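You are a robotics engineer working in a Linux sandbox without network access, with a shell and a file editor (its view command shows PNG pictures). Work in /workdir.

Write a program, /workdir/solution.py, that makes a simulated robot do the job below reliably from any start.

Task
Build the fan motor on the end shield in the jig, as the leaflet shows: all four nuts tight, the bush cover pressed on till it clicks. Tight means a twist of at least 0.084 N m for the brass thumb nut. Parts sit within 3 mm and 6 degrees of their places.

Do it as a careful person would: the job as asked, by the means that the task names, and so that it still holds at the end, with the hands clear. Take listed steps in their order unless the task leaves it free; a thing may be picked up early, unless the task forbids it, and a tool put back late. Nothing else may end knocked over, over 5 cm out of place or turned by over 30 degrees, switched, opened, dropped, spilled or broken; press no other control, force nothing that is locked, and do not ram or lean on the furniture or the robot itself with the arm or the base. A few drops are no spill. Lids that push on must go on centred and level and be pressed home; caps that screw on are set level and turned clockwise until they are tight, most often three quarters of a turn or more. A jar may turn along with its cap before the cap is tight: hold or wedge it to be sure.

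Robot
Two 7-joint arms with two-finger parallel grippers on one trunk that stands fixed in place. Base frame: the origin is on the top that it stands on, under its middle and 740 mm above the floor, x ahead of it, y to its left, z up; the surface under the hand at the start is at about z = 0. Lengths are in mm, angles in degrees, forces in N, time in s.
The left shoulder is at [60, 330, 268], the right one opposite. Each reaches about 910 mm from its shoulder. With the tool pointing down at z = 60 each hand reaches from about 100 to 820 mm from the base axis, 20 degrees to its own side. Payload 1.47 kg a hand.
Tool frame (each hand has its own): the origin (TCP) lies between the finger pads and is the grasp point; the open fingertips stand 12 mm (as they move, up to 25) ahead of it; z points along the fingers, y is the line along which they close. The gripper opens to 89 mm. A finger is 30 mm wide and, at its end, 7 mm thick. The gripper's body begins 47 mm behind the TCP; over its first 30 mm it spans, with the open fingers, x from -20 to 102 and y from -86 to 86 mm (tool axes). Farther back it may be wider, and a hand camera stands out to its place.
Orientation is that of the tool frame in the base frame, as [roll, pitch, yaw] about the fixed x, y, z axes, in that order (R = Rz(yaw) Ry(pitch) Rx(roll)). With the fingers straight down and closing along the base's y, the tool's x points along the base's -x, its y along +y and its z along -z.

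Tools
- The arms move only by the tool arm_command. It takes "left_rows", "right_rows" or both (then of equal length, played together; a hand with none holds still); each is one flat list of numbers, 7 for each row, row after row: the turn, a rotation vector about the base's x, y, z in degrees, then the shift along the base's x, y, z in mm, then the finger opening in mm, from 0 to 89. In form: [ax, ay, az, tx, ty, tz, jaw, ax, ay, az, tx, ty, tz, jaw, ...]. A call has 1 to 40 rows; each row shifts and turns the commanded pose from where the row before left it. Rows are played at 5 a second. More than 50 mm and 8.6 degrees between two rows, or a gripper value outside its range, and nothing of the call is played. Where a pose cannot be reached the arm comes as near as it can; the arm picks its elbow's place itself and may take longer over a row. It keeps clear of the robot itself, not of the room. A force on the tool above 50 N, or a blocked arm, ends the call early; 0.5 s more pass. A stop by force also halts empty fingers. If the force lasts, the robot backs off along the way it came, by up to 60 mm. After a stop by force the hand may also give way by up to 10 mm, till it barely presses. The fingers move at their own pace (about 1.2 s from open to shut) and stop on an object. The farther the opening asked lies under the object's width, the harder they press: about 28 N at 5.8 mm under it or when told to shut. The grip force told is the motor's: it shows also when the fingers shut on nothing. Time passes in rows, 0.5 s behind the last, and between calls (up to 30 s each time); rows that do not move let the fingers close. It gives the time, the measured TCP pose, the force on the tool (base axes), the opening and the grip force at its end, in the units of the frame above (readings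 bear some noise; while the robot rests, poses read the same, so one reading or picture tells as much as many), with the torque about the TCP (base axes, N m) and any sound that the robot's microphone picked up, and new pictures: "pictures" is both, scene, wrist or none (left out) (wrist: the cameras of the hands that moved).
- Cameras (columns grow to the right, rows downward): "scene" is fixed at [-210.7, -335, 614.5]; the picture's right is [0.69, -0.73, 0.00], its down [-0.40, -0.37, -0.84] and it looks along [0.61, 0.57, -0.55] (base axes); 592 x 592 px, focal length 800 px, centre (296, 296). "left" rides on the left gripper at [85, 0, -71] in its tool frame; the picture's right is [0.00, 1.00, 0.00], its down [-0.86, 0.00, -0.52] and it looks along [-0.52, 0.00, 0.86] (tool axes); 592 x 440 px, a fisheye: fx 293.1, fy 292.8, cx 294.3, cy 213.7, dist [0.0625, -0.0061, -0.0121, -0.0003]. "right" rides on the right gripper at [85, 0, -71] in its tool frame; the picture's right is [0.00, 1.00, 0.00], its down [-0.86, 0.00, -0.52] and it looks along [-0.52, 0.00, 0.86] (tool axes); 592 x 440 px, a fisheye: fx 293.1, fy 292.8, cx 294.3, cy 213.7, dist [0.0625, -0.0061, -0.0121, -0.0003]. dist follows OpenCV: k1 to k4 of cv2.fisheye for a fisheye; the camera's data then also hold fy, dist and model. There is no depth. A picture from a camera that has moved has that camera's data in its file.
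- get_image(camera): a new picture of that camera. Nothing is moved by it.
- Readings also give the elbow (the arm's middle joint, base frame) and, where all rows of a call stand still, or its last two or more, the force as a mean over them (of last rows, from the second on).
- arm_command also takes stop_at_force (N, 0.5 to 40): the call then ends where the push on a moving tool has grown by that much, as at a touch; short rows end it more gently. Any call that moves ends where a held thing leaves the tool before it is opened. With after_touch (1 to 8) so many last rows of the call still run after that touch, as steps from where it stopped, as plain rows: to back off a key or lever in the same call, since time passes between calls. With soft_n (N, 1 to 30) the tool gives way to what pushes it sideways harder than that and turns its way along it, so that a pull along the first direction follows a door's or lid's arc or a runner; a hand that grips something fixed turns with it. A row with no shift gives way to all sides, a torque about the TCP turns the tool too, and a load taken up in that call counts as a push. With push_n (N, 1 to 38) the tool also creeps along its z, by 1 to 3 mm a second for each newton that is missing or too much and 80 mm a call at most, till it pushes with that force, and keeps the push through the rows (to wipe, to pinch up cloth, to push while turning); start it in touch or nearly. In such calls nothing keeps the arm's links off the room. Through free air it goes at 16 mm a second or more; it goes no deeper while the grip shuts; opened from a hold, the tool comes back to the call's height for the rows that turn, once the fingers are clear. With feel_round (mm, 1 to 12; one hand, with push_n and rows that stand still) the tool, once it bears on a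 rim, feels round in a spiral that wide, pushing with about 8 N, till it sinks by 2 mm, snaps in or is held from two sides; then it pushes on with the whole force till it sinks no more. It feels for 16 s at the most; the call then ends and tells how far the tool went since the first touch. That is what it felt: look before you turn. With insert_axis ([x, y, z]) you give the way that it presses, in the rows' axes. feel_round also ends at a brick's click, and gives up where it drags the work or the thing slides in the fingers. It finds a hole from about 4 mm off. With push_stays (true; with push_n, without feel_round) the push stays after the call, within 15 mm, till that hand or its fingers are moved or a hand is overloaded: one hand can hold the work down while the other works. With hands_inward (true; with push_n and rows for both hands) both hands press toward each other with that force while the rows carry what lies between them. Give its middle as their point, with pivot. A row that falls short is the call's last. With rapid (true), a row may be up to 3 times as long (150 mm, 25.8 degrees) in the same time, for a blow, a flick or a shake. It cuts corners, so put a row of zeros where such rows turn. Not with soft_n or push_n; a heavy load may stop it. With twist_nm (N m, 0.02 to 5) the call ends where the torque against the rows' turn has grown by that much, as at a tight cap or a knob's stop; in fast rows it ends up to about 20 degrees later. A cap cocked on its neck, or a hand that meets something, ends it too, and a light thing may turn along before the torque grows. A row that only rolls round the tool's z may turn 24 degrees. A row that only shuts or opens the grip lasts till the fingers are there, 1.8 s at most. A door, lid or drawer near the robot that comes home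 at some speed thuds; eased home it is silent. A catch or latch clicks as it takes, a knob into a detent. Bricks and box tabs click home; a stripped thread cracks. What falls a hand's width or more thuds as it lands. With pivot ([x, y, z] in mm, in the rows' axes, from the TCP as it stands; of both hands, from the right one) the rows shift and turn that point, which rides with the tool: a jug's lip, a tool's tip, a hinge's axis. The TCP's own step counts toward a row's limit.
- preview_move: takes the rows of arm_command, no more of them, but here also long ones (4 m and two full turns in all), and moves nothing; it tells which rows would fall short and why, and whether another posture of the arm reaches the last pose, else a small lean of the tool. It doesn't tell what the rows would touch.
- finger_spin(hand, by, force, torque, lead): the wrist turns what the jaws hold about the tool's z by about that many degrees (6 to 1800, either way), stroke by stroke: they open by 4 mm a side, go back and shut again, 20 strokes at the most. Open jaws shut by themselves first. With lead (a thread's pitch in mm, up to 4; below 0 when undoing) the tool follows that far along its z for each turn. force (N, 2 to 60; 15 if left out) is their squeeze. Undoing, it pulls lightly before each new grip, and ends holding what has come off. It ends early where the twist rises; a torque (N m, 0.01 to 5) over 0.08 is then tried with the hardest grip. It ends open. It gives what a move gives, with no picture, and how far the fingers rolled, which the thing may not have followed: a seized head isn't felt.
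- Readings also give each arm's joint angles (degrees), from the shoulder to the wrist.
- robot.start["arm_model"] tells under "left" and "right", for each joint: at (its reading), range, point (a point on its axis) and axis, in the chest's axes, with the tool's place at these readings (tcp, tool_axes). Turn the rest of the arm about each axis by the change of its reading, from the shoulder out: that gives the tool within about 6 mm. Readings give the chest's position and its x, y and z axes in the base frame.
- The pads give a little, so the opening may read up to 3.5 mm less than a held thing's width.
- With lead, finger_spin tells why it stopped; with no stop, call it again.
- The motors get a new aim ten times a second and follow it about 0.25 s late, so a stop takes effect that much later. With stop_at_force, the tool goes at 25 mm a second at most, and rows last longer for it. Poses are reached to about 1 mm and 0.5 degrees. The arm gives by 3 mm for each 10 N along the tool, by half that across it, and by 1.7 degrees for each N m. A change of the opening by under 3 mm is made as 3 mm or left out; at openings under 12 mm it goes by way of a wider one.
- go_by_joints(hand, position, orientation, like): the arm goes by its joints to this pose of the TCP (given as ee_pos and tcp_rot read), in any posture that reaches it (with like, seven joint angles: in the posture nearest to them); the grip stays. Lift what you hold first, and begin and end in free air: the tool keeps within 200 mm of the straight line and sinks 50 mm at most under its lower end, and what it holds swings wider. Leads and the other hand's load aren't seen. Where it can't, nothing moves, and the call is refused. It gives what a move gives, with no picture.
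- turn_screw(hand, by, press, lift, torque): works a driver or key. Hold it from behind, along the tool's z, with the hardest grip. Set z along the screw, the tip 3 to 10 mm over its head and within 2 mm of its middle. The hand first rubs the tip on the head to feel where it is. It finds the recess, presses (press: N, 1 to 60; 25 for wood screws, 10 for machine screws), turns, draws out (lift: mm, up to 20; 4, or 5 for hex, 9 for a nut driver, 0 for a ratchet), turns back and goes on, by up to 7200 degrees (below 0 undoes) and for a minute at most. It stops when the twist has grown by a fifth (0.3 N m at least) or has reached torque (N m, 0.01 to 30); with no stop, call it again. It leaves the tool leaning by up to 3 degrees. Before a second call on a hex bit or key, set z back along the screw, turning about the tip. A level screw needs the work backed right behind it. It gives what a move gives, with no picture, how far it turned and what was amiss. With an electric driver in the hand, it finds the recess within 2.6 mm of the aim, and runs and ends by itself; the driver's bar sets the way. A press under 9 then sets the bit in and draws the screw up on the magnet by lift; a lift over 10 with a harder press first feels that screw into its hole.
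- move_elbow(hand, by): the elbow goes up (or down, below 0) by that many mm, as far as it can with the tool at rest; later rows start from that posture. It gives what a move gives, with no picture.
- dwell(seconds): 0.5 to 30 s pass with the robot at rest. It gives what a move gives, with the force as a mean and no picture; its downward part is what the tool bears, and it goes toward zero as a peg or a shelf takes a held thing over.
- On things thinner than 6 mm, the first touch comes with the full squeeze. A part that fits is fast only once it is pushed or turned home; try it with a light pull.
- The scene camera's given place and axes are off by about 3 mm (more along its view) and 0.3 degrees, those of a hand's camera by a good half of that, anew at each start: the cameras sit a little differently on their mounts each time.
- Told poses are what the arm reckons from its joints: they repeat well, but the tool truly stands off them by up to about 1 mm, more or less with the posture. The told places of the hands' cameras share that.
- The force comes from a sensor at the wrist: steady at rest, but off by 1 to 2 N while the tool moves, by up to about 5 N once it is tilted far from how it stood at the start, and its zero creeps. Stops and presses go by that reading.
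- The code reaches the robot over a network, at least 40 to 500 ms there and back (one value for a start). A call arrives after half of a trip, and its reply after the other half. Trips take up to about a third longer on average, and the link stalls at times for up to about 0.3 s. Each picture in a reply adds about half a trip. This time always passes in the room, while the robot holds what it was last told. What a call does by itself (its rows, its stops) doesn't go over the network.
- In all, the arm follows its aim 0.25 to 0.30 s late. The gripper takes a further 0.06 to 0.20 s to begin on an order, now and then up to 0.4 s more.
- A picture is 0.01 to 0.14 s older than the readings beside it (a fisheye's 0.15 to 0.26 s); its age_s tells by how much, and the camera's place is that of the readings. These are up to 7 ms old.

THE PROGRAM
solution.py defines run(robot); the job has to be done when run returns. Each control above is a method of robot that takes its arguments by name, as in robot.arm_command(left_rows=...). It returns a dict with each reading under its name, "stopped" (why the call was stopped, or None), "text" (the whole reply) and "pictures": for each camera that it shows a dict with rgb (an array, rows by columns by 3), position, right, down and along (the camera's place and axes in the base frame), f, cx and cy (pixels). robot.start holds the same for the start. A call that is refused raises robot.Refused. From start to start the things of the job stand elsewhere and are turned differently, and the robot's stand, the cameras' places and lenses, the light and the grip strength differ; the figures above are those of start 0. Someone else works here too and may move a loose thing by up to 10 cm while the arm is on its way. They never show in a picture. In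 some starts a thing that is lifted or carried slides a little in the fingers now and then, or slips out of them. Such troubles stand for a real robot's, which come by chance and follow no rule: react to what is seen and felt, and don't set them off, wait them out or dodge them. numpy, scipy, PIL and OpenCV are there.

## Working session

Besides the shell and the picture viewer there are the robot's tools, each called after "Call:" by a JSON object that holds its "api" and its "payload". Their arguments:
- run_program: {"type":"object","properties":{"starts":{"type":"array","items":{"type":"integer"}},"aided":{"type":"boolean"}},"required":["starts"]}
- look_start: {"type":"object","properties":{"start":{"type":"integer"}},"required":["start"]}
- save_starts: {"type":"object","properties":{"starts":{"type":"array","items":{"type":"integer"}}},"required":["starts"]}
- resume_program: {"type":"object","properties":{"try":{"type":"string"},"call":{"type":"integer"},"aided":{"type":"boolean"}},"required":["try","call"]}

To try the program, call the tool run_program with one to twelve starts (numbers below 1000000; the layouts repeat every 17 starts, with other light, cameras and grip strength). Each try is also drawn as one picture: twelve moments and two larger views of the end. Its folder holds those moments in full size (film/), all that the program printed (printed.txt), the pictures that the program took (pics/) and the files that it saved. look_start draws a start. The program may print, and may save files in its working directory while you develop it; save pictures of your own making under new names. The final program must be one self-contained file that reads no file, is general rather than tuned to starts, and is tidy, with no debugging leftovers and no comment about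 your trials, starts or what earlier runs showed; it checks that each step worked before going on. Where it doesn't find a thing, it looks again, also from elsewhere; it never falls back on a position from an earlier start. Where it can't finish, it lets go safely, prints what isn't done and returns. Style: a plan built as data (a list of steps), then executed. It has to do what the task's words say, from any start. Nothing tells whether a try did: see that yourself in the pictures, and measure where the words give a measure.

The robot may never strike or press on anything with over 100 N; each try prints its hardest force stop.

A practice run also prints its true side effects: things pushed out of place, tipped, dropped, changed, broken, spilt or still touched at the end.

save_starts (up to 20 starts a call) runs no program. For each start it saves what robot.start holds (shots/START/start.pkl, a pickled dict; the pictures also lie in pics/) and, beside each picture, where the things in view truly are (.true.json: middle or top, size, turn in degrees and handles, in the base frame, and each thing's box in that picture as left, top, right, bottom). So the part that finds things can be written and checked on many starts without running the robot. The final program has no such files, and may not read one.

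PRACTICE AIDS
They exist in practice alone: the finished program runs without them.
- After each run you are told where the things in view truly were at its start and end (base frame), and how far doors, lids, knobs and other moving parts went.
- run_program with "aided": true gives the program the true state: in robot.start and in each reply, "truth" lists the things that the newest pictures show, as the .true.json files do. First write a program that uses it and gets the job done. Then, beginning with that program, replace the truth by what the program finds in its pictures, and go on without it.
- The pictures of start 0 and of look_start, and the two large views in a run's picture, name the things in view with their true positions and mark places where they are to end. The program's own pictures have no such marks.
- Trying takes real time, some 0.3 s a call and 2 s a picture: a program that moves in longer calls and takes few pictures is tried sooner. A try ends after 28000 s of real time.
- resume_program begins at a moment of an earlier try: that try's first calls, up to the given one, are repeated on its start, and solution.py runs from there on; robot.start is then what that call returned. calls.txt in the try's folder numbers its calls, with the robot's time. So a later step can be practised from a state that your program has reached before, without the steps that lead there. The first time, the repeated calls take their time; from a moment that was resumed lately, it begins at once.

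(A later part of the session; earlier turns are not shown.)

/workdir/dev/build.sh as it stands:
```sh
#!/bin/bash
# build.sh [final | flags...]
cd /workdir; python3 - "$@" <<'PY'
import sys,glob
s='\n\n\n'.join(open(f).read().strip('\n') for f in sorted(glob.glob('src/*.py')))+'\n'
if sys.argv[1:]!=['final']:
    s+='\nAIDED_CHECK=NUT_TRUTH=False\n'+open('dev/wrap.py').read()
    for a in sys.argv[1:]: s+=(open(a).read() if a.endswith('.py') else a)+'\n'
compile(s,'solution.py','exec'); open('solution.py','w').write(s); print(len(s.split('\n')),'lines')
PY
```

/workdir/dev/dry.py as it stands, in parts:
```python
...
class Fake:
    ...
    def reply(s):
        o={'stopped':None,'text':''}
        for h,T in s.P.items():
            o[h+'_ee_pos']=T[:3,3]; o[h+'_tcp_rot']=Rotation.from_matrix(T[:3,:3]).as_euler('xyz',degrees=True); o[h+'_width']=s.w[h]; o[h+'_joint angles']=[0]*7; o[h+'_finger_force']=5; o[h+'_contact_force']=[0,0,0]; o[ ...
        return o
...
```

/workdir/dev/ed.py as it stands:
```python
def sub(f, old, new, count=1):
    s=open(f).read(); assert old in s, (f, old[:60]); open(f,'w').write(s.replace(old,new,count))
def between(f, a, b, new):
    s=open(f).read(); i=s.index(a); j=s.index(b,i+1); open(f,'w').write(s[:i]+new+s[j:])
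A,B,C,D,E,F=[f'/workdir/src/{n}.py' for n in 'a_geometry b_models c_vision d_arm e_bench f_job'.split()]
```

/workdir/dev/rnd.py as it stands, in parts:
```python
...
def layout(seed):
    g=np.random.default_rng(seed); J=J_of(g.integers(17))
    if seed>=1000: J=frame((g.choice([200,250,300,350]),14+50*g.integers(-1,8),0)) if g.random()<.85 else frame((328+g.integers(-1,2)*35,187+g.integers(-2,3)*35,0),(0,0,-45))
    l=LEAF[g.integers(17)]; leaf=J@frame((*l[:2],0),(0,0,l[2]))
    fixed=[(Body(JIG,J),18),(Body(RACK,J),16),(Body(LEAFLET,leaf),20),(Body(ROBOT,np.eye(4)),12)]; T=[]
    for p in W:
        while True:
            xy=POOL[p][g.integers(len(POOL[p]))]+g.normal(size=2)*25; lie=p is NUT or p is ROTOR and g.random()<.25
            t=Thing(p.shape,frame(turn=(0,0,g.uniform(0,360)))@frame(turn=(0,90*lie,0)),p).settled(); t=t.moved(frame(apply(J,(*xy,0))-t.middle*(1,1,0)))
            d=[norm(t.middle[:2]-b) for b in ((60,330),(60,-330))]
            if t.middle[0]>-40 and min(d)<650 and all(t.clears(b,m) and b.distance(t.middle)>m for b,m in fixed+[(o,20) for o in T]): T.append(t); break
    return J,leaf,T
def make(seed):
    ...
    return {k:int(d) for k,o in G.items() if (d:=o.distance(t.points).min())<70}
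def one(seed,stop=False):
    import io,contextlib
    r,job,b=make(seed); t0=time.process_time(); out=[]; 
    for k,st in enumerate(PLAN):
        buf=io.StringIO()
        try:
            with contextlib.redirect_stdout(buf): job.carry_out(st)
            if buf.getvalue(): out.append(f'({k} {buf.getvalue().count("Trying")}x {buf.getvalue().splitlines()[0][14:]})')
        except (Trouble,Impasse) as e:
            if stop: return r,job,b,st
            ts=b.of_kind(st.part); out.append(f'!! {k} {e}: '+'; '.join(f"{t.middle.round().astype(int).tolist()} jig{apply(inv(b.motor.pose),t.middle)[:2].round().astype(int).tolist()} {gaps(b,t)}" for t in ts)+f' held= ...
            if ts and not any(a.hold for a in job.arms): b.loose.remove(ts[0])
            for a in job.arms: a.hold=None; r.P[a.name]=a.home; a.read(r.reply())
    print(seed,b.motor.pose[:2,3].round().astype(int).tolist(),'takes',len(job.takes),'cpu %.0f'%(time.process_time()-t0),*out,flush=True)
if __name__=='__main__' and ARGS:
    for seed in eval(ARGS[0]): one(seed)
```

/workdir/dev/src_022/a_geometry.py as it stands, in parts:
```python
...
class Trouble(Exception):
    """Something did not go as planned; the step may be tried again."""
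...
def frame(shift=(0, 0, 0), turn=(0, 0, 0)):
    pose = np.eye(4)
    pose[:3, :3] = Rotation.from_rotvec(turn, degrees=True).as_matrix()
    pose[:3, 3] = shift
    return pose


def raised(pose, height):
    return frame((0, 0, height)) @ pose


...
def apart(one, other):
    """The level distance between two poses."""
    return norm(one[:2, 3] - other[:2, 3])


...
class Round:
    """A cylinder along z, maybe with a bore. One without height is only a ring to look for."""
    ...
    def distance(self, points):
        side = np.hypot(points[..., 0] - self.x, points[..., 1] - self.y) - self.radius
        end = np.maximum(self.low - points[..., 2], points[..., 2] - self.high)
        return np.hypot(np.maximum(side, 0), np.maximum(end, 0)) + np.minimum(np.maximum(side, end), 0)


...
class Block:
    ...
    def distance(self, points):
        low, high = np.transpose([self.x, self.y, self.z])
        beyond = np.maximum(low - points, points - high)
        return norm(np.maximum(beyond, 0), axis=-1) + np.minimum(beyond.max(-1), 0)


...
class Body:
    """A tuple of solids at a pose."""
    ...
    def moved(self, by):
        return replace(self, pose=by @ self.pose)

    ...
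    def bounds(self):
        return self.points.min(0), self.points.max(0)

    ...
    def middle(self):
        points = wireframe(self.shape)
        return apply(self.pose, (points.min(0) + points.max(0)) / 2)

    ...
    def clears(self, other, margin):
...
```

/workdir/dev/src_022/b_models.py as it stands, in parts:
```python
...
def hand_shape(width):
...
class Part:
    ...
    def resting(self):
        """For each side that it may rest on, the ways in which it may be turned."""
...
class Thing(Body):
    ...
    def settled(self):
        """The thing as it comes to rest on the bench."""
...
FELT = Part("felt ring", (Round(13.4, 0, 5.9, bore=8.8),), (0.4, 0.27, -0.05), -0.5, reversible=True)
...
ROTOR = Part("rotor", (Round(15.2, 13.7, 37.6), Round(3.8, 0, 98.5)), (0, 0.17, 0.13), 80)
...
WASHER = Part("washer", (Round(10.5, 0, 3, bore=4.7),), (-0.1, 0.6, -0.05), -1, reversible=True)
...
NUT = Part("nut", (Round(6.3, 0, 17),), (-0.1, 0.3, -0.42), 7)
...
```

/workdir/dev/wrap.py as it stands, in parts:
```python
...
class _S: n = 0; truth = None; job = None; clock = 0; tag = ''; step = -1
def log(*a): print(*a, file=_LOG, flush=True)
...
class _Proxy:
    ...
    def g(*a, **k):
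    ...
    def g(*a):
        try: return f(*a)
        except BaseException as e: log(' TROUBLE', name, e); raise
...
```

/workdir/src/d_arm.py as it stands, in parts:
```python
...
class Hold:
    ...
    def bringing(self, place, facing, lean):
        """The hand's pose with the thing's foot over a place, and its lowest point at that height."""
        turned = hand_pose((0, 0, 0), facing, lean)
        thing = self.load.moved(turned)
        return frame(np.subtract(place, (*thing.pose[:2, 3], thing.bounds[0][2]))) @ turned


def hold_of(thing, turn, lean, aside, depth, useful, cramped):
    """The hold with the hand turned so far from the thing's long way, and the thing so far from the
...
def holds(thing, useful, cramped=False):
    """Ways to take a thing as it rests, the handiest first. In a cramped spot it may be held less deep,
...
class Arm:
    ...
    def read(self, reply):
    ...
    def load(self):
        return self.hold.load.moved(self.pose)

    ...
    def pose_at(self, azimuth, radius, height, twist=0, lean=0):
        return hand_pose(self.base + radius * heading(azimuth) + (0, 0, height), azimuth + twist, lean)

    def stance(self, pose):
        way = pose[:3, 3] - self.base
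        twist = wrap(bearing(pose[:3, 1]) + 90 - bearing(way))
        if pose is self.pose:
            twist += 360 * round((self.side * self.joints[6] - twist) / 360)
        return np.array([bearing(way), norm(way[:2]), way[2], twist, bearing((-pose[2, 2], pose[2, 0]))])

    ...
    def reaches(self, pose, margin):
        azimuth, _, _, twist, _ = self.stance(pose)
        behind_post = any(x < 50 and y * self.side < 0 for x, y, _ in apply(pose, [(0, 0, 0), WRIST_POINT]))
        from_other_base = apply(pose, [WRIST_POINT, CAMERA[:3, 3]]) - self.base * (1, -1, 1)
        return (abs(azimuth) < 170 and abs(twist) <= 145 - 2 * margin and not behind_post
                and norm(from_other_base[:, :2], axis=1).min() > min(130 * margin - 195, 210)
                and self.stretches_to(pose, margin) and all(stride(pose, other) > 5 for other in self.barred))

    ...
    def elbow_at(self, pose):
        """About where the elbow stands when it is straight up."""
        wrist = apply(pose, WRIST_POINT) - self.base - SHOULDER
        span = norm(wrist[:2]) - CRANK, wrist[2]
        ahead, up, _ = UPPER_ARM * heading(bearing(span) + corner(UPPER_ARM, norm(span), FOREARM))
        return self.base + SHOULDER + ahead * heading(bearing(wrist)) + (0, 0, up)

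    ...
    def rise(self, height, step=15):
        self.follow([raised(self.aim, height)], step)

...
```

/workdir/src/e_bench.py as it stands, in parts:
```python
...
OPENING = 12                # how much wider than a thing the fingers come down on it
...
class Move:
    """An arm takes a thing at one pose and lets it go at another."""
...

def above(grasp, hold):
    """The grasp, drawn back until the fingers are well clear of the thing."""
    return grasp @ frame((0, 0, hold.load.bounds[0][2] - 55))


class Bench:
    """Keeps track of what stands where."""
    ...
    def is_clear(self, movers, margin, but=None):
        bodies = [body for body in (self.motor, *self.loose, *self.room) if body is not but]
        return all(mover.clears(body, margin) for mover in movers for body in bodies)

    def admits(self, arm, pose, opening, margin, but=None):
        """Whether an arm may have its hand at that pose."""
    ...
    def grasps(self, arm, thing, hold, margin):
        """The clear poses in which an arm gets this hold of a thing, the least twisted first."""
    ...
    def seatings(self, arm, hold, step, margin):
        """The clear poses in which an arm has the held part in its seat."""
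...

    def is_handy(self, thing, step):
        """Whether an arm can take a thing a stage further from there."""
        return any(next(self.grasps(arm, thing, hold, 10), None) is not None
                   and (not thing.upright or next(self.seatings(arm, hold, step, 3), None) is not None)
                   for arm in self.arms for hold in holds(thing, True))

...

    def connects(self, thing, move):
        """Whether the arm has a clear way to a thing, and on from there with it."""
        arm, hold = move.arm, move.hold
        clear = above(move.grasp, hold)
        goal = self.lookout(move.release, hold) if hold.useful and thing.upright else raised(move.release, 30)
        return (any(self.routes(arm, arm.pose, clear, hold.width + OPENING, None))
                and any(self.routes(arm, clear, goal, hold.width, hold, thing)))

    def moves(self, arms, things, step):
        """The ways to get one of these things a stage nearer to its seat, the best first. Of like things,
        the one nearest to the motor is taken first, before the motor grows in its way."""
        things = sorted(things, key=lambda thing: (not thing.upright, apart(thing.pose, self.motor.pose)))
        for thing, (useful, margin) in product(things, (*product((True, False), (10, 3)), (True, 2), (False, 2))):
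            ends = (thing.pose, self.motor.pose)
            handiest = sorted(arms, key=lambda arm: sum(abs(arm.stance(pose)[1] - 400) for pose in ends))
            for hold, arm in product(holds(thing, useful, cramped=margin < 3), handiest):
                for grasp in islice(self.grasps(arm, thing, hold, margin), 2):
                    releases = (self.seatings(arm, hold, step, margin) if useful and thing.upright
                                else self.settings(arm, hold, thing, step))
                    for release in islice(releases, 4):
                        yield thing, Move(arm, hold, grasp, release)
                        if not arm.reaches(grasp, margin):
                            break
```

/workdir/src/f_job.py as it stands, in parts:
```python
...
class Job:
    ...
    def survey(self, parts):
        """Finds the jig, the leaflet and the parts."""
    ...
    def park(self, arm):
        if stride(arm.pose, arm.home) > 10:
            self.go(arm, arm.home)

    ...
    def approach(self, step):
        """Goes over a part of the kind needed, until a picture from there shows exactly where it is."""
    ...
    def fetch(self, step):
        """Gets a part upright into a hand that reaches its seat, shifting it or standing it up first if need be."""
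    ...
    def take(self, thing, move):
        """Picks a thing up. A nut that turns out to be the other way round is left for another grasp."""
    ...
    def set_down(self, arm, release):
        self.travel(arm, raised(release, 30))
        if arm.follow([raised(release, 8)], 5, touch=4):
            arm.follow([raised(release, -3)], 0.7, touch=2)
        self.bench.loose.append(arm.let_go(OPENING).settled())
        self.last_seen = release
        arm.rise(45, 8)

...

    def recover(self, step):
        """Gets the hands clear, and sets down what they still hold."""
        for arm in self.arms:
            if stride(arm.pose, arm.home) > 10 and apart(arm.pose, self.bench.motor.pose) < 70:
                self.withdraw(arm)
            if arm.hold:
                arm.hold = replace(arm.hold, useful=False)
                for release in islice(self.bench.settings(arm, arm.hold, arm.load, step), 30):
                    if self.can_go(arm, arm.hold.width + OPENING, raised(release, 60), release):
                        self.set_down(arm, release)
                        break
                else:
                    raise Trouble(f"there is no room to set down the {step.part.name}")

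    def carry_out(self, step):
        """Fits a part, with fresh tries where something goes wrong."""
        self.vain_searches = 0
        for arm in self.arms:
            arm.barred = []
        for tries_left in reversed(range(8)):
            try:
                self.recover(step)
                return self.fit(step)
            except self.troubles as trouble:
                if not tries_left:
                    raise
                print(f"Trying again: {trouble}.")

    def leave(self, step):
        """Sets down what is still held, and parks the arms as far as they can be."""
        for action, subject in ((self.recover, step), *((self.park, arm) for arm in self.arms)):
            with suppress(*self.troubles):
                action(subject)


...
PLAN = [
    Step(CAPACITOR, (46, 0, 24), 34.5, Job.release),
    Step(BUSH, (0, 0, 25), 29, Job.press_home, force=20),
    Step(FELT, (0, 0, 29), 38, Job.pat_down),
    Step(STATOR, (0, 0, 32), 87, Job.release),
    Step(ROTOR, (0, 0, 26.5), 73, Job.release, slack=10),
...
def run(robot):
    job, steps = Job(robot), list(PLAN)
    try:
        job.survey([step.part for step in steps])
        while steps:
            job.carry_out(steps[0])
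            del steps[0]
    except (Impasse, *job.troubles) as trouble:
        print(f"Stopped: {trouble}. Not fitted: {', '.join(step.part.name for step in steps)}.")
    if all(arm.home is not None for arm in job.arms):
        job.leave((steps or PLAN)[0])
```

```bash
cd /workdir/dev; export OMP_NUM_THREADS=1; cat > t39.py <<'E'
import sys,faulthandler; S=sys.argv[1:]; sys.argv=sys.argv[:1]; exec(open('/workdir/dev/rnd.py').read())
faulthandler.dump_traceback_later(50,exit=True)
_c=Bench.connects
def con(s,t,m):
    t0=time.process_time(); r=_c(s,t,m)
    if not r: print('noconn',t.part.name,t.middle.round(),m.arm.name,m.arm.stance(m.arm.pose).round(),m.arm.stance(m.grasp).round(),m.arm.stance(m.release).round(),round(time.process_time()-t0,1),file=sys.stderr,flush=True)
    return r
Bench.connects=con
r,job,b=make(int(S[0])); print(b.motor.pose[:2,3],file=sys.stderr,flush=True)
one(int(S[0]))
E
(python3 t39.py 1030 > /tmp/o0.txt 2>&1 & python3 t39.py 1007 > /tmp/o1.txt 2>&1; wait); for f in /tmp/o0.txt /tmp/o1.txt; do grep -c noconn $f; head -5 $f | cut -c1-200; grep File $f | head -12 | cut -c1-120; done
```

```text
0
[200. 314.]
Timeout (0:00:50)!
Thread 0x00007f09c7327780 (most recent call first):
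  File "/workdir/src/a_geometry.py", line 29 in frame
  File "/workdir/src/a_geometry.py", line 29 in frame
  File "/workdir/src/e_bench.py", line 19 in above
  File "/workdir/src/e_bench.py", line 117 in grasps
  File "/workdir/src/e_bench.py", line 145 in <genexpr>
  File "/workdir/src/e_bench.py", line 145 in is_handy
  File "/workdir/src/e_bench.py", line 166 in settings
  File "/workdir/src/e_bench.py", line 188 in moves
  File "/workdir/src/f_job.py", line 122 in choose
  File "/workdir/src/f_job.py", line 136 in approach
  File "/workdir/src/f_job.py", line 149 in fetch
  File "<string>", line 35 in fit
0
[200. 214.]
Timeout (0:00:50)!
Thread 0x00007f2056cbf780 (most recent call first):
  File "/workdir/src/a_geometry.py", line 209 in clears
  File "/workdir/src/e_bench.py", line 74 in <genexpr>
  File "/workdir/src/a_geometry.py", line 209 in clears
  File "/workdir/src/e_bench.py", line 74 in <genexpr>
  File "/workdir/src/e_bench.py", line 74 in is_clear
  File "/workdir/src/e_bench.py", line 83 in admits
  File "/workdir/src/e_bench.py", line 119 in <genexpr>
  File "/workdir/src/e_bench.py", line 118 in grasps
  File "/workdir/src/e_bench.py", line 145 in <genexpr>
  File "/workdir/src/e_bench.py", line 145 in is_handy
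  File "/workdir/src/e_bench.py", line 166 in settings
  File "/workdir/src/e_bench.py", line 188 in moves
  File "/workdir/src/f_job.py", line 122 in choose
  File "/workdir/src/f_job.py", line 136 in approach
```

```bash
cd /workdir; cat > /tmp/e.py <<'E'
exec(open('/workdir/dev/ed.py').read())
s=open(E).read(); i=s.index('    def is_handy(self'); j=s.index('    def connects(self'); k=s.index('    def moves(self')
s=s[:i]+'''    def fitters(self, step):
        """The arms and holds that get a standing part into its seat; with room to spare, if any have."""
        ways = list(product(self.arms, holds(step.part.resting()[0][0], True)))
        roomy, tight = ([way for way in ways if exists(self.seatings(*way, step, margin))] for margin in (3, 2))
        return roomy or tight

    def settings(self, arm, hold, thing):
        """The clear poses in which an arm sets the held thing down, tipped up if the hold allows."""
        tips = hold.useful and not thing.upright
        lean = hold.lean if not tips else hold.upright_lean if thing.part is ROTOR else 68
        twists = (60, -60, 90, -90) if tips else (0, 45, -45, 90, -90, 120, -120)
        spots = product(range(-90, 91, 8), range(400 if tips else 280, 530, 40))
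        for azimuth, radius in sorted(spots, key=lambda spot: apart(arm.pose_at(*spot, 0), thing.pose)):
            spot = arm.pose_at(azimuth, radius, 0)[:3, 3]
            patch = Body((Round(hold.width / 2, 0, 150),), frame(spot))
            if not (self.is_clear([patch], 30, thing) and all(patch.clears(body, 60) for body in self.room)):
                continue
            for twist in twists:
                release = hold.bringing(spot, azimuth + twist, lean)
                release = raised(release, max(0, 1.5 - Body(hand_shape(18), release).bounds[0][2]))
                if self.is_clear([hold.load.moved(release).settled()], 20, thing) and all(
                        arm.reaches(pose, 10) and self.admits(arm, pose, hold.width + OPENING, 10, thing)
                        for pose in (release, raised(release, 30))):
                    yield release

    def is_handy(self, thing, fitters):
        """Whether an arm can take a thing a stage further from there."""
        ways = fitters if thing.upright else product(self.arms, holds(thing, True))
        return any(exists(self.grasps(arm, thing, hold, 10)) for arm, hold in ways)

'''+s[j:k].replace('any(self.routes','exists(self.routes')+'''    def moves(self, arms, things, step):
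        """The ways to get one of these things a stage nearer to its seat, the best first. Of like things,
        the one nearest to the motor is taken first, before the motor grows in its way."""
        fitters = self.fitters(step)
        if not fitters:
            return
        things = sorted(things, key=lambda thing: (not thing.upright, apart(thing.pose, self.motor.pose)))
        for thing, (useful, margin) in product(things, (*product((True, False), (10, 3)), (True, 2), (False, 2))):
            ends = (thing.pose, self.motor.pose)
            handiest = sorted(arms, key=lambda arm: sum(abs(arm.stance(pose)[1] - 400) for pose in ends))
            for hold, arm in product(holds(thing, useful, cramped=margin < 3), handiest):
                for grasp in islice(self.grasps(arm, thing, hold, margin), 2):
                    if useful and thing.upright:
                        releases = self.seatings(arm, hold, step, margin)
                    else:
                        releases = (release for release in self.settings(arm, hold, thing)
                                    if self.is_handy(hold.load.moved(release).settled(), fitters))
                    for release in islice(releases, 4):
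                        yield thing, Move(arm, hold, grasp, release)
                        if not arm.reaches(grasp, margin):
                            break
'''
s=s.replace('''def above(grasp, hold):''','''def exists(options):
    return any(True for _ in options)


def above(grasp, hold):''')
open(E,'w').write(s)
sub(F,"def recover(self, step):","def recover(self):")
sub(F,"self.bench.settings(arm, arm.hold, arm.load, step)","self.bench.settings(arm, arm.hold, arm.load)")
sub(F,'''f"there is no room to set down the {step.part.name}"''','''f"there is no room to set down the {arm.hold.load.part.name}"''')
sub(F,"self.recover(step)\n","self.recover()\n")
sub(F,'''    def leave(self, step):
        """Sets down what is still held, and parks the arms as far as they can be."""
        for action, subject in ((self.recover, step), *((self.park, arm) for arm in self.arms)):
            with suppress(*self.troubles):
                action(subject)
''','''    def leave(self):
        """Sets down what is still held, and parks the arms as far as they can be."""
        with suppress(*self.troubles):
            self.recover()
        for arm in self.arms:
            with suppress(*self.troubles):
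                self.park(arm)
''')
sub(F,"job.leave((steps or PLAN)[0])","job.leave()")
E
python3 /tmp/e.py; awk 'length>120' src/*.py; cd dev; export OMP_NUM_THREADS=1; sed -i 's/^def one(seed,stop=False):/import signal\ndef _to(*a): raise Impasse("TIMEOUT")\nsignal.signal(signal.SIGALRM,_to)\ndef one(seed,stop=False):/; s/        buf=io.StringIO()/        buf=io.StringIO(); signal.alarm(120)/' rnd.py; (timeout 300 python3 rnd.py '[1030]' > /tmp/r0.txt 2>&1 & timeout 300 python3 rnd.py '[1007]' > /tmp/r1.txt 2>&1; wait); cat /tmp/r0.txt /tmp/r1.txt | cut -c1-500
```

```text
1030 [200, 314] takes 210 cpu 133 !! 1 the bush does not come to stand: [197, 46, 6] jig[-3, -268] {'nut9': 34, 'bush14': 64}; [224, 121, 6] jig[24, -193] {'bush13': 64} held=[False, False] !! 2 the felt ring does not come to stand: [320, 589, 23] jig[120, 275] {'rack': 0}; [312, 207, 3] jig[112, -107] {'motor': 39, 'nut6': 45} held=[False, False] !! 3 the stator is out of reach: [469, 534, 20] jig[269, 220] {'leaf': 47} held=[False, False] !! 5 the spacer does not come to stand: [268, 143, 6] j
1007 [200, 214] takes 151 cpu 103 !! 1 the bush does not come to stand: [98, 493, 6] jig[-102, 279] {}; [267, 58, 6] jig[67, -156] {'nut9': 55} held=[False, False] !! 2 the felt ring does not come to stand: [338, 618, 3] jig[138, 404] {'felt ring13': 67}; [248, 589, 3] jig[48, 375] {'felt ring12': 67} held=[False, False]
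```

```bash
cd /workdir; cat > /tmp/e.py <<'E'
exec(open('/workdir/dev/ed.py').read())
sub(E,'''    def fitters(self, step):
        """The arms and holds that get a standing part into its seat; with room to spare, if any have."""
        ways = list(product(self.arms, holds(step.part.resting()[0][0], True)))
        roomy, tight = ([way for way in ways if exists(self.seatings(*way, step, margin))] for margin in (3, 2))
        return roomy or tight
''','''    def fitters(self, step, margin):
        """The arms and holds that get a standing part into its seat."""
        ways = product(self.arms, holds(step.part.resting()[0][0], True))
        return [(arm, hold) for arm, hold in ways if exists(self.seatings(arm, hold, step, margin))]
''')
sub(E,'''        fitters = self.fitters(step)
        if not fitters:
            return
''','''        roomy = self.fitters(step, 3)
        fitters = roomy or self.fitters(step, 2)
        if not fitters:
            raise Trouble(f"the seat of the {step.part.name} is out of reach")
''')
sub(E,"releases = self.seatings(arm, hold, step, margin)","releases = self.seatings(arm, hold, step, margin if roomy else 2)")
E
python3 /tmp/e.py; awk 'length>120' src/*.py; cd dev; export OMP_NUM_THREADS=1; (timeout 570 python3 rnd.py '[1030]+list(range(1032,1300,2))' > /tmp/r0.txt 2>&1 & timeout 570 python3 rnd.py 'range(1007,1300,2)' > /tmp/r1.txt 2>&1; wait); cat /tmp/r0.txt /tmp/r1.txt | wc -l; cat /tmp/r0.txt /tmp/r1.txt | grep '[!(]\|Error\|cpu [0-9][0-9][0-9]\|^10[03][07] ' | cut -c1-330
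```

```text
64
1030 [200, 314] takes 25 cpu 18 !! 3 the seat of the stator is out of reach: [469, 534, 20] jig[269, 220] {'leaf': 47} held=[False, False] !! 7 the seat of the front shield is out of reach: [98, 182, 12] jig[-102, -132] {'robot': 48, 'motor': 49} held=[False, False] !! 8 the seat of the nut is out of reach: [376, 199, 6] jig[176
Traceback (most recent call last):
1007 [200, 214] takes 26 cpu 9
1037 [250, 164] takes 27 cpu 10 (9 0x . 393.  85.   1.  20.] [ 29.  -6.   0. 159.  15.   7. -20.])
1059 [250, 314] takes 24 cpu 19 !! 11 the nut is out of reach: [161, 310, 6] jig[-89, -4] {'robot': 29, 'motor': 25} held=[False, False]
Traceback (most recent call last):
```

```bash
cd /workdir/dev; export OMP_NUM_THREADS=1; tail -qn1 <(grep '^1' /tmp/r0.txt) <(grep '^1' /tmp/r1.txt) | cut -c1-40; cat > t40.py <<'E'
import sys; sys.argv=sys.argv[:1]; exec(open('/workdir/dev/rnd.py').read())
for x,y,yaw in [(x,y,0) for x in (200,250,300,350) for y in range(-36,365,50)]+[(328,187,-45),(293,117,-45),(363,257,-45),(293,257,-45),(363,117,-45),(328,-187,45),(328,0,45),(250,-200,0)]:
  bad=[]
  for L in (4,6,12):
    J=frame((x,y,0),(0,0,yaw)); l=LEAF[L]; r=Fake(); job=r.job=Job(r); b=job.bench=Bench(job.arms,J,J@frame((*l[:2],0),(0,0,l[2])),[])
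    for a in job.arms:
        for st in ((-15*a.side,270,340),(-60*a.side,400,300,0,15),(-15*a.side,332,300,0,15)):
            p=a.pose_at(*st)
            if not b.admits(a,p,88,0): bad.append((L,a.name[0],'pose',st[0],'wall%d'%b.walls.distance(a.elbow_at(p)),b.is_clear([Body(hand_shape(88),p)],0)))
        r.P[a.name]=p; a.read(r.reply())
        a.home=next((p for p in [a.pose_at(az*a.side,260,340) for az in range(60,-46,-15)] if b.admits(a,p,88,40)),None)
        if a.home is None: bad.append((L,a.name[0],'nohome')); continue
        try: job.park(a)
        except Trouble: bad.append((L,a.name[0],'nopark',round(a.stance(a.home)[0])))
  if bad: print(x,y,yaw,bad[:5])
E
python3 t40.py 2>&1 | cut -c1-260
```

```text
1042 [250, 14] takes 27 cpu 10
1065 [350, 364] takes 22 cpu 6
200 364 0 [(4, 'r', 'pose', 60, 'wall87', True), (6, 'r', 'pose', 60, 'wall87', True), (12, 'r', 'pose', 60, 'wall87', True)]
250 364 0 [(4, 'r', 'pose', 60, 'wall87', True), (6, 'r', 'pose', 60, 'wall87', True), (12, 'r', 'pose', 60, 'wall87', True)]
300 364 0 [(4, 'r', 'pose', 60, 'wall87', True), (6, 'r', 'pose', 60, 'wall87', True), (12, 'r', 'pose', 60, 'wall87', True)]
350 364 0 [(4, 'r', 'pose', 60, 'wall87', True), (6, 'r', 'pose', 60, 'wall87', True), (12, 'r', 'pose', 60, 'wall87', True)]
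363 257 -45 [(4, 'r', 'pose', 15, 'wall99', True), (4, 'r', 'pose', 15, 'wall93', False), (4, 'r', 'nohome'), (6, 'r', 'pose', 15, 'wall99', True), (6, 'r', 'pose', 15, 'wall93', False)]
293 257 -45 [(4, 'r', 'pose', 15, 'wall148', False), (4, 'r', 'pose', 15, 'wall142', False), (4, 'r', 'nopark', 45), (6, 'r', 'pose', 15, 'wall148', False), (6, 'r', 'pose', 15, 'wall142', False)]
328 -187 45 [(4, 'l', 'pose', -15, 'wall-71', True), (4, 'l', 'pose', -60, 'wall-27', True), (4, 'l', 'pose', -15, 'wall-77', True), (4, 'l', 'nohome'), (6, 'l', 'pose', -15, 'wall-71', True)]
328 0 45 [(4, 'l', 'pose', -15, 'wall60', True), (4, 'l', 'pose', -60, 'wall104', True), (4, 'l', 'pose', -15, 'wall54', True), (4, 'l', 'nopark', 15), (6, 'l', 'pose', -15, 'wall60', True)]
250 -200 0 [(4, 'l', 'pose', -15, 'wall45', True), (4, 'l', 'pose', -60, 'wall6', True), (4, 'l', 'pose', -15, 'wall43', True), (4, 'l', 'nohome'), (6, 'l', 'pose', -15, 'wall45', True)]
```

```bash
cd /workdir; python3 - <<'E'
s=open('/workdir/dev/rnd.py').read()
i=s.index("    if seed>=1000:"); j=s.index("\n",i)
s=s[:i]+"""    while seed>=1000:
        J=frame((g.choice([200,250,300,350]),14+50*g.integers(-1,7),0)) if g.random()<.8 else inv(frame((g.choice([-100,-150]),g.choice([-314,-364,-414]),0),(0,0,45)))
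        if norm(J[:2,3]-(60,330))>180: break"""+s[j:]
s=s.replace("    for seed in eval(ARGS[0]): one(seed)","    for seed in eval(ARGS[0]):\n        try: one(seed)\n        except (Trouble,StopIteration) as e: print(seed,'!! setup',layout(seed)[0][:2,3],e,flush=True)")
open('/workdir/dev/rnd.py','w').write(s)
E
cat > dev/probe4.py <<'E'
def _run(robot):
    global holds
    job = Job(robot); job.survey([s.part for s in PLAN]); b = job.bench
    plain = holds
    def slanted(thing, useful, cramped=False):
        if thing.part is NUT and thing.lying and _S.slant:
            return [] if useful else [h for lean in (_S.slant, 0) for turn in (45, 135, 225, 315) if (h := hold_of(thing, turn, lean, 0, 5, False, True))]
        return plain(thing, useful, cramped)
    holds = slanted
    b.is_handy = lambda *a: True
    for lean in (-30, -10):
        _S.slant = lean
        try:
            job.recover(); thing, move = job.approach(PLAN[8])
            if job.take(thing, move): job.set_down(move.arm, move.release)
        except job.troubles as e: log('TROUBLE', e)
    _S.slant = 0; del b.is_handy
    for step in PLAN[:7]:
        for k in range(2 if step.part in (FELT, WASHER) else 0):
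            try:
                job.recover()
                if k: b.loose = [t for t in b.loose if t.part is not step.part or not t.on_post]
                move = job.fetch(step); move.arm.rise(60, 30); job.recover()
            except job.troubles as e: log('TROUBLE', e)
        job.carry_out(step)
    job.leave()
E
dev/build.sh AIDED_CHECK=True dev/probe4.py; cd dev; export OMP_NUM_THREADS=1; nohup python3 rnd.py 'range(1100,1500,2)' > /tmp/r0.txt 2>&1 &
cd /workdir/dev; OMP_NUM_THREADS=1 nohup python3 rnd.py 'range(1101,1500,2)' > /tmp/r1.txt 2>&1 &
```

```text
1682 lines
```

Call:
{"api": "run_program", "payload": {"starts": [96,56,100,86,91,105], "aided": true}}

```text
start 96: the program ran to its end; ended at 641 s after 428 calls; force stops 0; side effects: none; picture: runs/023_start96/film.png
truly, at the start (base frame, mm): bronze bush middle [422.0, 437.0, 7.0], turned -122.0 degrees; felt oil ring middle [607.0, 297.0, 23.0], turned -135.0 degrees; bronze bush middle [466.0, 262.0, 7.0], turned 128.0 degrees; felt oil ring middle [568.0, 258.0, 23.0], turned -135.0 degrees; wound stator middle [363.0, 394.0, 21.0], turned -122.0 degrees; cage rotor middle [307.0, 329.0, 50.0], turned 155.0 degrees; blue spacer middle [277.0, 94.0, 6.0], turned -139.0 degrees; red fibre washer middle [530.0, 219.0, 22.0], turned -135.0 degrees; front end shield middle [245.0, -11.0, 13.0], turned -89.0 degrees; white shaft collar middle [200.0, -79.0, 8.0], turned -126.0 degrees; box capacitor middle [108.0, 46.0, 16.0], turned 52.0 degrees; brass thumb nut middle [376.0, 60.0, 7.0], turned -73.0 degrees; brass thumb nut middle [283.0, 53.0, 7.0], turned -169.0 degrees; brass thumb nut middle [436.0, 206.0, 7.0], turned 58.0 degrees; brass thumb nut middle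 [114.0, -95.0, 7.0], turned 122.0 degrees; black bush cover middle [185.0, 204.0, 8.0], turned 23.0 degrees
truly, at the end (base frame, mm): bronze bush middle [422.0, 437.0, 7.0], turned -122.0 degrees; felt oil ring middle [607.0, 297.0, 23.0], turned -135.0 degrees; wound stator middle [328.0, 187.0, 52.0], turned 135.0 degrees; cage rotor middle [329.0, 186.0, 76.0], turned 104.0 degrees; blue spacer middle [329.0, 186.0, 70.0], turned -59.0 degrees; red fibre washer middle [328.0, 186.0, 78.0], turned 120.0 degrees; front end shield middle [245.0, -11.0, 13.0], turned -89.0 degrees; white shaft collar middle [200.0, -79.0, 8.0], turned -126.0 degrees; box capacitor middle [360.0, 155.0, 40.0], turned 45.0 degrees; brass thumb nut middle [374.0, 63.0, 7.0], turned 176.0 degrees; brass thumb nut middle [218.0, 60.0, 6.0], turned 122.0 degrees; brass thumb nut middle [436.0, 206.0, 7.0], turned 58.0 degrees; brass thumb nut middle [114.0, -95.0, 7.0], turned 122.0 degrees; black bush cover middle [185.0, 204.0, 8.0], turned 23.0 degrees; fan motor leaflet middle [538.0, -55.0, 133.0], turned -133.0 degrees
Trying again: the rotor has slipped.

start 56: the program ran to its end; ended at 608 s after 431 calls; force stops 0; side effects: none; picture: runs/023_start56/film.png
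truly, at the start (base frame, mm): bronze bush middle [197.0, 215.0, 7.0], turned 33.0 degrees; felt oil ring middle [607.0, 296.0, 23.0], turned -135.0 degrees; bronze bush middle [627.0, 440.0, 7.0], turned -36.0 degrees; felt oil ring middle [569.0, 257.0, 23.0], turned -135.0 degrees; wound stator middle [255.0, 329.0, 21.0], turned 17.0 degrees; cage rotor middle [480.0, 141.0, 50.0], turned -92.0 degrees; blue spacer middle [552.0, 489.0, 6.0], turned 67.0 degrees; red fibre washer middle [530.0, 218.0, 22.0], turned -135.0 degrees; front end shield middle [172.0, 68.0, 13.0], turned 59.0 degrees; white shaft collar middle [366.0, 78.0, 8.0], turned 50.0 degrees; box capacitor middle [300.0, -7.0, 16.0], turned -82.0 degrees; brass thumb nut middle [386.0, 269.0, 7.0], turned 110.0 degrees; brass thumb nut middle [120.0, 31.0, 7.0], turned -150.0 degrees; brass thumb nut middle [143.0, -90.0, 7.0], turned 62.0 degrees; brass thumb nut middle [271.0, -64.0, 7.0], turned -167.0 degrees; black bush cover middle [379.0, 19.0, 8.0], turned -9.0 degrees
truly, at the end (base frame, mm): felt oil ring middle [607.0, 296.0, 23.0], turned -135.0 degrees; bronze bush middle [627.0, 440.0, 7.0], turned -36.0 degrees; wound stator middle [329.0, 187.0, 52.0], turned -45.0 degrees; cage rotor middle [329.0, 187.0, 76.0], turned -107.0 degrees; blue spacer middle [329.0, 187.0, 70.0], turned 4.0 degrees; red fibre washer middle [330.0, 187.0, 78.0], turned 135.0 degrees; front end shield middle [172.0, 68.0, 13.0], turned 59.0 degrees; white shaft collar middle [366.0, 78.0, 8.0], turned 50.0 degrees; box capacitor middle [361.0, 154.0, 40.0], turned 46.0 degrees; brass thumb nut middle [389.0, 264.0, 6.0], turned -6.0 degrees; brass thumb nut middle [120.0, 31.0, 7.0], turned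 -150.0 degrees; brass thumb nut middle [143.0, -90.0, 7.0], turned 62.0 degrees; brass thumb nut middle [238.0, -81.0, 7.0], turned -22.0 degrees; black bush cover middle [379.0, 19.0, 8.0], turned -9.0 degrees; fan motor leaflet middle [531.0, -51.0, 133.0], turned -131.0 degrees

start 100: the program ran to its end; ended at 621 s after 437 calls; force stops 0; side effects: none; picture: runs/023_start100/film.png
truly, at the start (base frame, mm): bronze bush middle [427.0, 383.0, 7.0], turned 66.0 degrees; felt oil ring middle [370.0, 589.0, 23.0], turned -90.0 degrees; bronze bush middle [157.0, 246.0, 7.0], turned -152.0 degrees; felt oil ring middle [370.0, 534.0, 23.0], turned -90.0 degrees; wound stator middle [28.0, 498.0, 21.0], turned 166.0 degrees; cage rotor middle [106.0, 502.0, 50.0], turned -50.0 degrees; blue spacer middle [403.0, 338.0, 6.0], turned -21.0 degrees; red fibre washer middle [370.0, 479.0, 22.0], turned -90.0 degrees; front end shield middle [181.0, -26.0, 13.0], turned -74.0 degrees; white shaft collar middle [327.0, 135.0, 8.0], turned 162.0 degrees; box capacitor middle [383.0, 77.0, 16.0], turned 141.0 degrees; brass thumb nut middle [162.0, 153.0, 7.0], turned 173.0 degrees; brass thumb nut middle [422.0, 2.0, 7.0], turned -46.0 degrees; brass thumb nut middle [221.0, 440.0, 7.0], turned -19.0 degrees; brass thumb nut middle [288.0, -29.0, 7.0], turned 63.0 degrees; black bush cover middle [270.0, 165.0, 8.0], turned 66.0 degrees
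truly, at the end (base frame, mm): felt oil ring middle [370.0, 589.0, 23.0], turned -90.0 degrees; bronze bush middle [138.0, 59.0, 7.0], turned -180.0 degrees; wound stator middle [250.0, 315.0, 52.0], turned 1.0 degrees; cage rotor middle [251.0, 314.0, 76.0], turned -125.0 degrees; blue spacer middle [251.0, 314.0, 71.0], turned -68.0 degrees; red fibre washer middle [251.0, 314.0, 78.0], turned -120.0 degrees; front end shield middle [181.0, -26.0, 13.0], turned -74.0 degrees; white shaft collar middle [327.0, 135.0, 8.0], turned 162.0 degrees; box capacitor middle [296.0, 315.0, 40.0], turned 90.0 degrees; brass thumb nut middle [206.0, 84.0, 7.0], turned 166.0 degrees; brass thumb nut middle [422.0, 2.0, 7.0], turned -46.0 degrees; brass thumb nut middle [217.0, 441.0, 6.0], turned 95.0 degrees; brass thumb nut middle [288.0, -29.0, 7.0], turned 63.0 degrees; black bush cover middle [270.0, 165.0, 8.0], turned 66.0 degrees; parts bin middle [530.0, -430.0, 63.0], turned -88.0 degrees; rear end shield middle [264.0, 314.0, 58.0], turned -90.0 degrees

start 86: the program ran to its end; ended at 717 s after 502 calls; force stops 0; side effects: none; picture: runs/023_start86/film.png
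truly, at the start (base frame, mm): bronze bush middle [259.0, -176.0, 7.0], turned 9.0 degrees; felt oil ring middle [370.0, 289.0, 23.0], turned -90.0 degrees; bronze bush middle [225.0, -99.0, 7.0], turned 45.0 degrees; felt oil ring middle [370.0, 234.0, 23.0], turned -90.0 degrees; wound stator middle [278.0, 166.0, 21.0], turned -69.0 degrees; cage rotor middle [109.0, 252.0, 50.0], turned -158.0 degrees; blue spacer middle [431.0, 240.0, 6.0], turned -87.0 degrees; red fibre washer middle [370.0, 179.0, 22.0], turned -90.0 degrees; front end shield middle [131.0, 88.0, 13.0], turned 136.0 degrees; white shaft collar middle [398.0, -253.0, 8.0], turned -118.0 degrees; box capacitor middle [385.0, 29.0, 16.0], turned -172.0 degrees; brass thumb nut middle [233.0, -334.0, 7.0], turned 111.0 degrees; brass thumb nut middle [408.0, 91.0, 7.0], turned -76.0 degrees; brass thumb nut middle [315.0, -213.0, 7.0], turned -156.0 degrees; brass thumb nut middle [355.0, 90.0, 7.0], turned -79.0 degrees; black bush cover middle [191.0, -152.0, 8.0], turned -108.0 degrees
truly, at the end (base frame, mm): bronze bush middle [259.0, -176.0, 7.0], turned 9.0 degrees; felt oil ring middle [370.0, 289.0, 23.0], turned -90.0 degrees; wound stator middle [250.0, 14.0, 52.0], turned -90.0 degrees; cage rotor middle [250.0, 13.0, 76.0], turned -112.0 degrees; blue spacer middle [250.0, 13.0, 70.0], turned -116.0 degrees; red fibre washer middle [250.0, 13.0, 78.0], turned -95.0 degrees; front end shield middle [131.0, 88.0, 13.0], turned 136.0 degrees; white shaft collar middle [398.0, -253.0, 8.0], turned -118.0 degrees; box capacitor middle [296.0, 13.0, 40.0], turned 90.0 degrees; brass thumb nut middle [233.0, -334.0, 7.0], turned 111.0 degrees; brass thumb nut middle [412.0, 94.0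, 7.0], turned -7.0 degrees; brass thumb nut middle [331.0, -226.0, 7.0], turned 68.0 degrees; brass thumb nut middle [406.0, 130.0, 7.0], turned -122.0 degrees; black bush cover middle [191.0, -152.0, 8.0], turned -108.0 degrees
Trying again: the left arm was stopped: stopped (left hand): the held thing left the tool; the commanded pose is now the measured one.
Trying again: the fingers did not close on the felt ring.

start 91: the program ran to its end; ended at 806 s after 448 calls; force stops 0; side effects: none; picture: runs/023_start91/film.png
truly, at the start (base frame, mm): bronze bush middle [246.0, 181.0, 7.0], turned 135.0 degrees; felt oil ring middle [320.0, 339.0, 23.0], turned -90.0 degrees; bronze bush middle [-37.0, 288.0, 7.0], turned -179.0 degrees; felt oil ring middle [320.0, 284.0, 23.0], turned -90.0 degrees; wound stator middle [287.0, 442.0, 21.0], turned -37.0 degrees; cage rotor middle [-4.0, 102.0, 50.0], turned 7.0 degrees; blue spacer middle [203.0, 186.0, 6.0], turned -71.0 degrees; red fibre washer middle [320.0, 229.0, 22.0], turned -90.0 degrees; front end shield middle [129.0, -58.0, 13.0], turned -83.0 degrees; white shaft collar middle [333.0, -43.0, 8.0], turned 19.0 degrees; box capacitor middle [58.0, 89.0, 16.0], turned 138.0 degrees; brass thumb nut middle [165.0, -322.0, 7.0], turned 144.0 degrees; brass thumb nut middle [287.0, -161.0, 7.0], turned 94.0 degrees; brass thumb nut middle [150.0, 189.0, 7.0], turned 145.0 degrees; brass thumb nut middle [245.0, -139.0, 7.0], turned -129.0 degrees; black bush cover middle [398.0, -236.0, 8.0], turned -165.0 degrees
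truly, at the end (base frame, mm): felt oil ring middle [320.0, 339.0, 23.0], turned -90.0 degrees; bronze bush middle [-37.0, 288.0, 7.0], turned -179.0 degrees; wound stator middle [200.0, 64.0, 52.0], turned -90.0 degrees; cage rotor middle [200.0, 65.0, 76.0], turned -24.0 degrees; blue spacer middle [200.0, 65.0, 70.0], turned -48.0 degrees; red fibre washer middle [200.0, 65.0, 78.0], turned -28.0 degrees; front end shield middle [129.0, -58.0, 13.0], turned -83.0 degrees; white shaft collar middle [333.0, -43.0, 8.0], turned 19.0 degrees; box capacitor middle [247.0, 63.0, 40.0], turned 90.0 degrees; brass thumb nut middle [287.0, -161.0, 7.0], turned 94.0 degrees; brass thumb nut middle [144.0, 192.0, 6.0], turned -99.0 degrees; brass thumb nut middle [247.0, -109.0, 7.0], turned -112.0 degrees; black bush cover middle [398.0, -236.0, 8.0], turned -165.0 degrees; parts bin middle [480.0, -680.0, 63.0], turned -88.0 degrees

start 105: the program ran to its end; ended at 290 s after 247 calls; force stops 0; side effects: none; picture: runs/023_start105/film.png
truly, at the start (base frame, mm): bronze bush middle [418.0, 159.0, 7.0], turned -42.0 degrees; felt oil ring middle [370.0, 489.0, 23.0], turned -97.0 degrees; bronze bush middle [175.0, 231.0, 7.0], turned -97.0 degrees; felt oil ring middle [370.0, 434.0, 23.0], turned -90.0 degrees; wound stator middle [462.0, 530.0, 21.0], turned 55.0 degrees; cage rotor middle [310.0, 473.0, 50.0], turned 69.0 degrees; blue spacer middle [416.0, 230.0, 6.0], turned -9.0 degrees; red fibre washer middle [370.0, 379.0, 22.0], turned -90.0 degrees; front end shield middle [238.0, 379.0, 13.0], turned -115.0 degrees; white shaft collar middle [259.0, 80.0, 8.0], turned 109.0 degrees; box capacitor middle [253.0, 33.0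, 16.0], turned 31.0 degrees; brass thumb nut middle [393.0, 318.0, 7.0], turned -94.0 degrees; brass thumb nut middle [303.0, 86.0, 7.0], turned -172.0 degrees; brass thumb nut middle [102.0, 183.0, 7.0], turned -143.0 degrees; brass thumb nut middle [387.0, 67.0, 7.0], turned -97.0 degrees; black bush cover middle [396.0, -84.0, 8.0], turned 48.0 degrees
truly, at the end (base frame, mm): bronze bush middle [251.0, 214.0, 32.0], turned 29.0 degrees; felt oil ring middle [370.0, 489.0, 23.0], turned -97.0 degrees; bronze bush middle [175.0, 231.0, 7.0], turned -97.0 degrees; felt oil ring middle [370.0, 434.0, 23.0], turned -90.0 degrees; wound stator middle [462.0, 530.0, 21.0], turned 55.0 degrees; cage rotor middle [310.0, 473.0, 50.0], turned 69.0 degrees; blue spacer middle [416.0, 230.0, 6.0], turned -9.0 degrees; red fibre washer middle [370.0, 379.0, 22.0], turned -90.0 degrees; front end shield middle [238.0, 379.0, 13.0], turned -115.0 degrees; white shaft collar middle [198.0, 83.0, 8.0], turned 110.0 degrees; box capacitor middle [297.0, 214.0, 40.0], turned 90.0 degrees; brass thumb nut middle [393.0, 318.0, 7.0], turned -94.0 degrees; brass thumb nut middle [308.0, 86.0, 6.0], turned -58.0 degrees; brass thumb nut middle [141.0, 52.0, 7.0], turned 17.0 degrees; brass thumb nut middle [387.0, 67.0, 7.0], turned -97.0 degrees; black bush cover middle [396.0, -84.0, 8.0], turned 48.0 degrees
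Trying again: the bush is out of reach.
Trying again: the bush has slipped.
Trying again: the bush is out of reach.
Trying again: the bush is out of reach.
Trying again: the bush is out of reach.
Trying again: the bush is out of reach.
Trying again: the bush is out of reach.
5, in approach
    thing, move = self.choose(self.arms, self.find(step.part), step)
                  ~~~~~~~~~~~^^^^^^^^^^^^^^^^^^^^^^^^^^^^^^^^^^^^^^^
  File "solution.py", line 1277, in choose
    raise Trouble(f"the {step.part.name} is out of reach")
<run_path>.Trouble: the bush is out of reach
```

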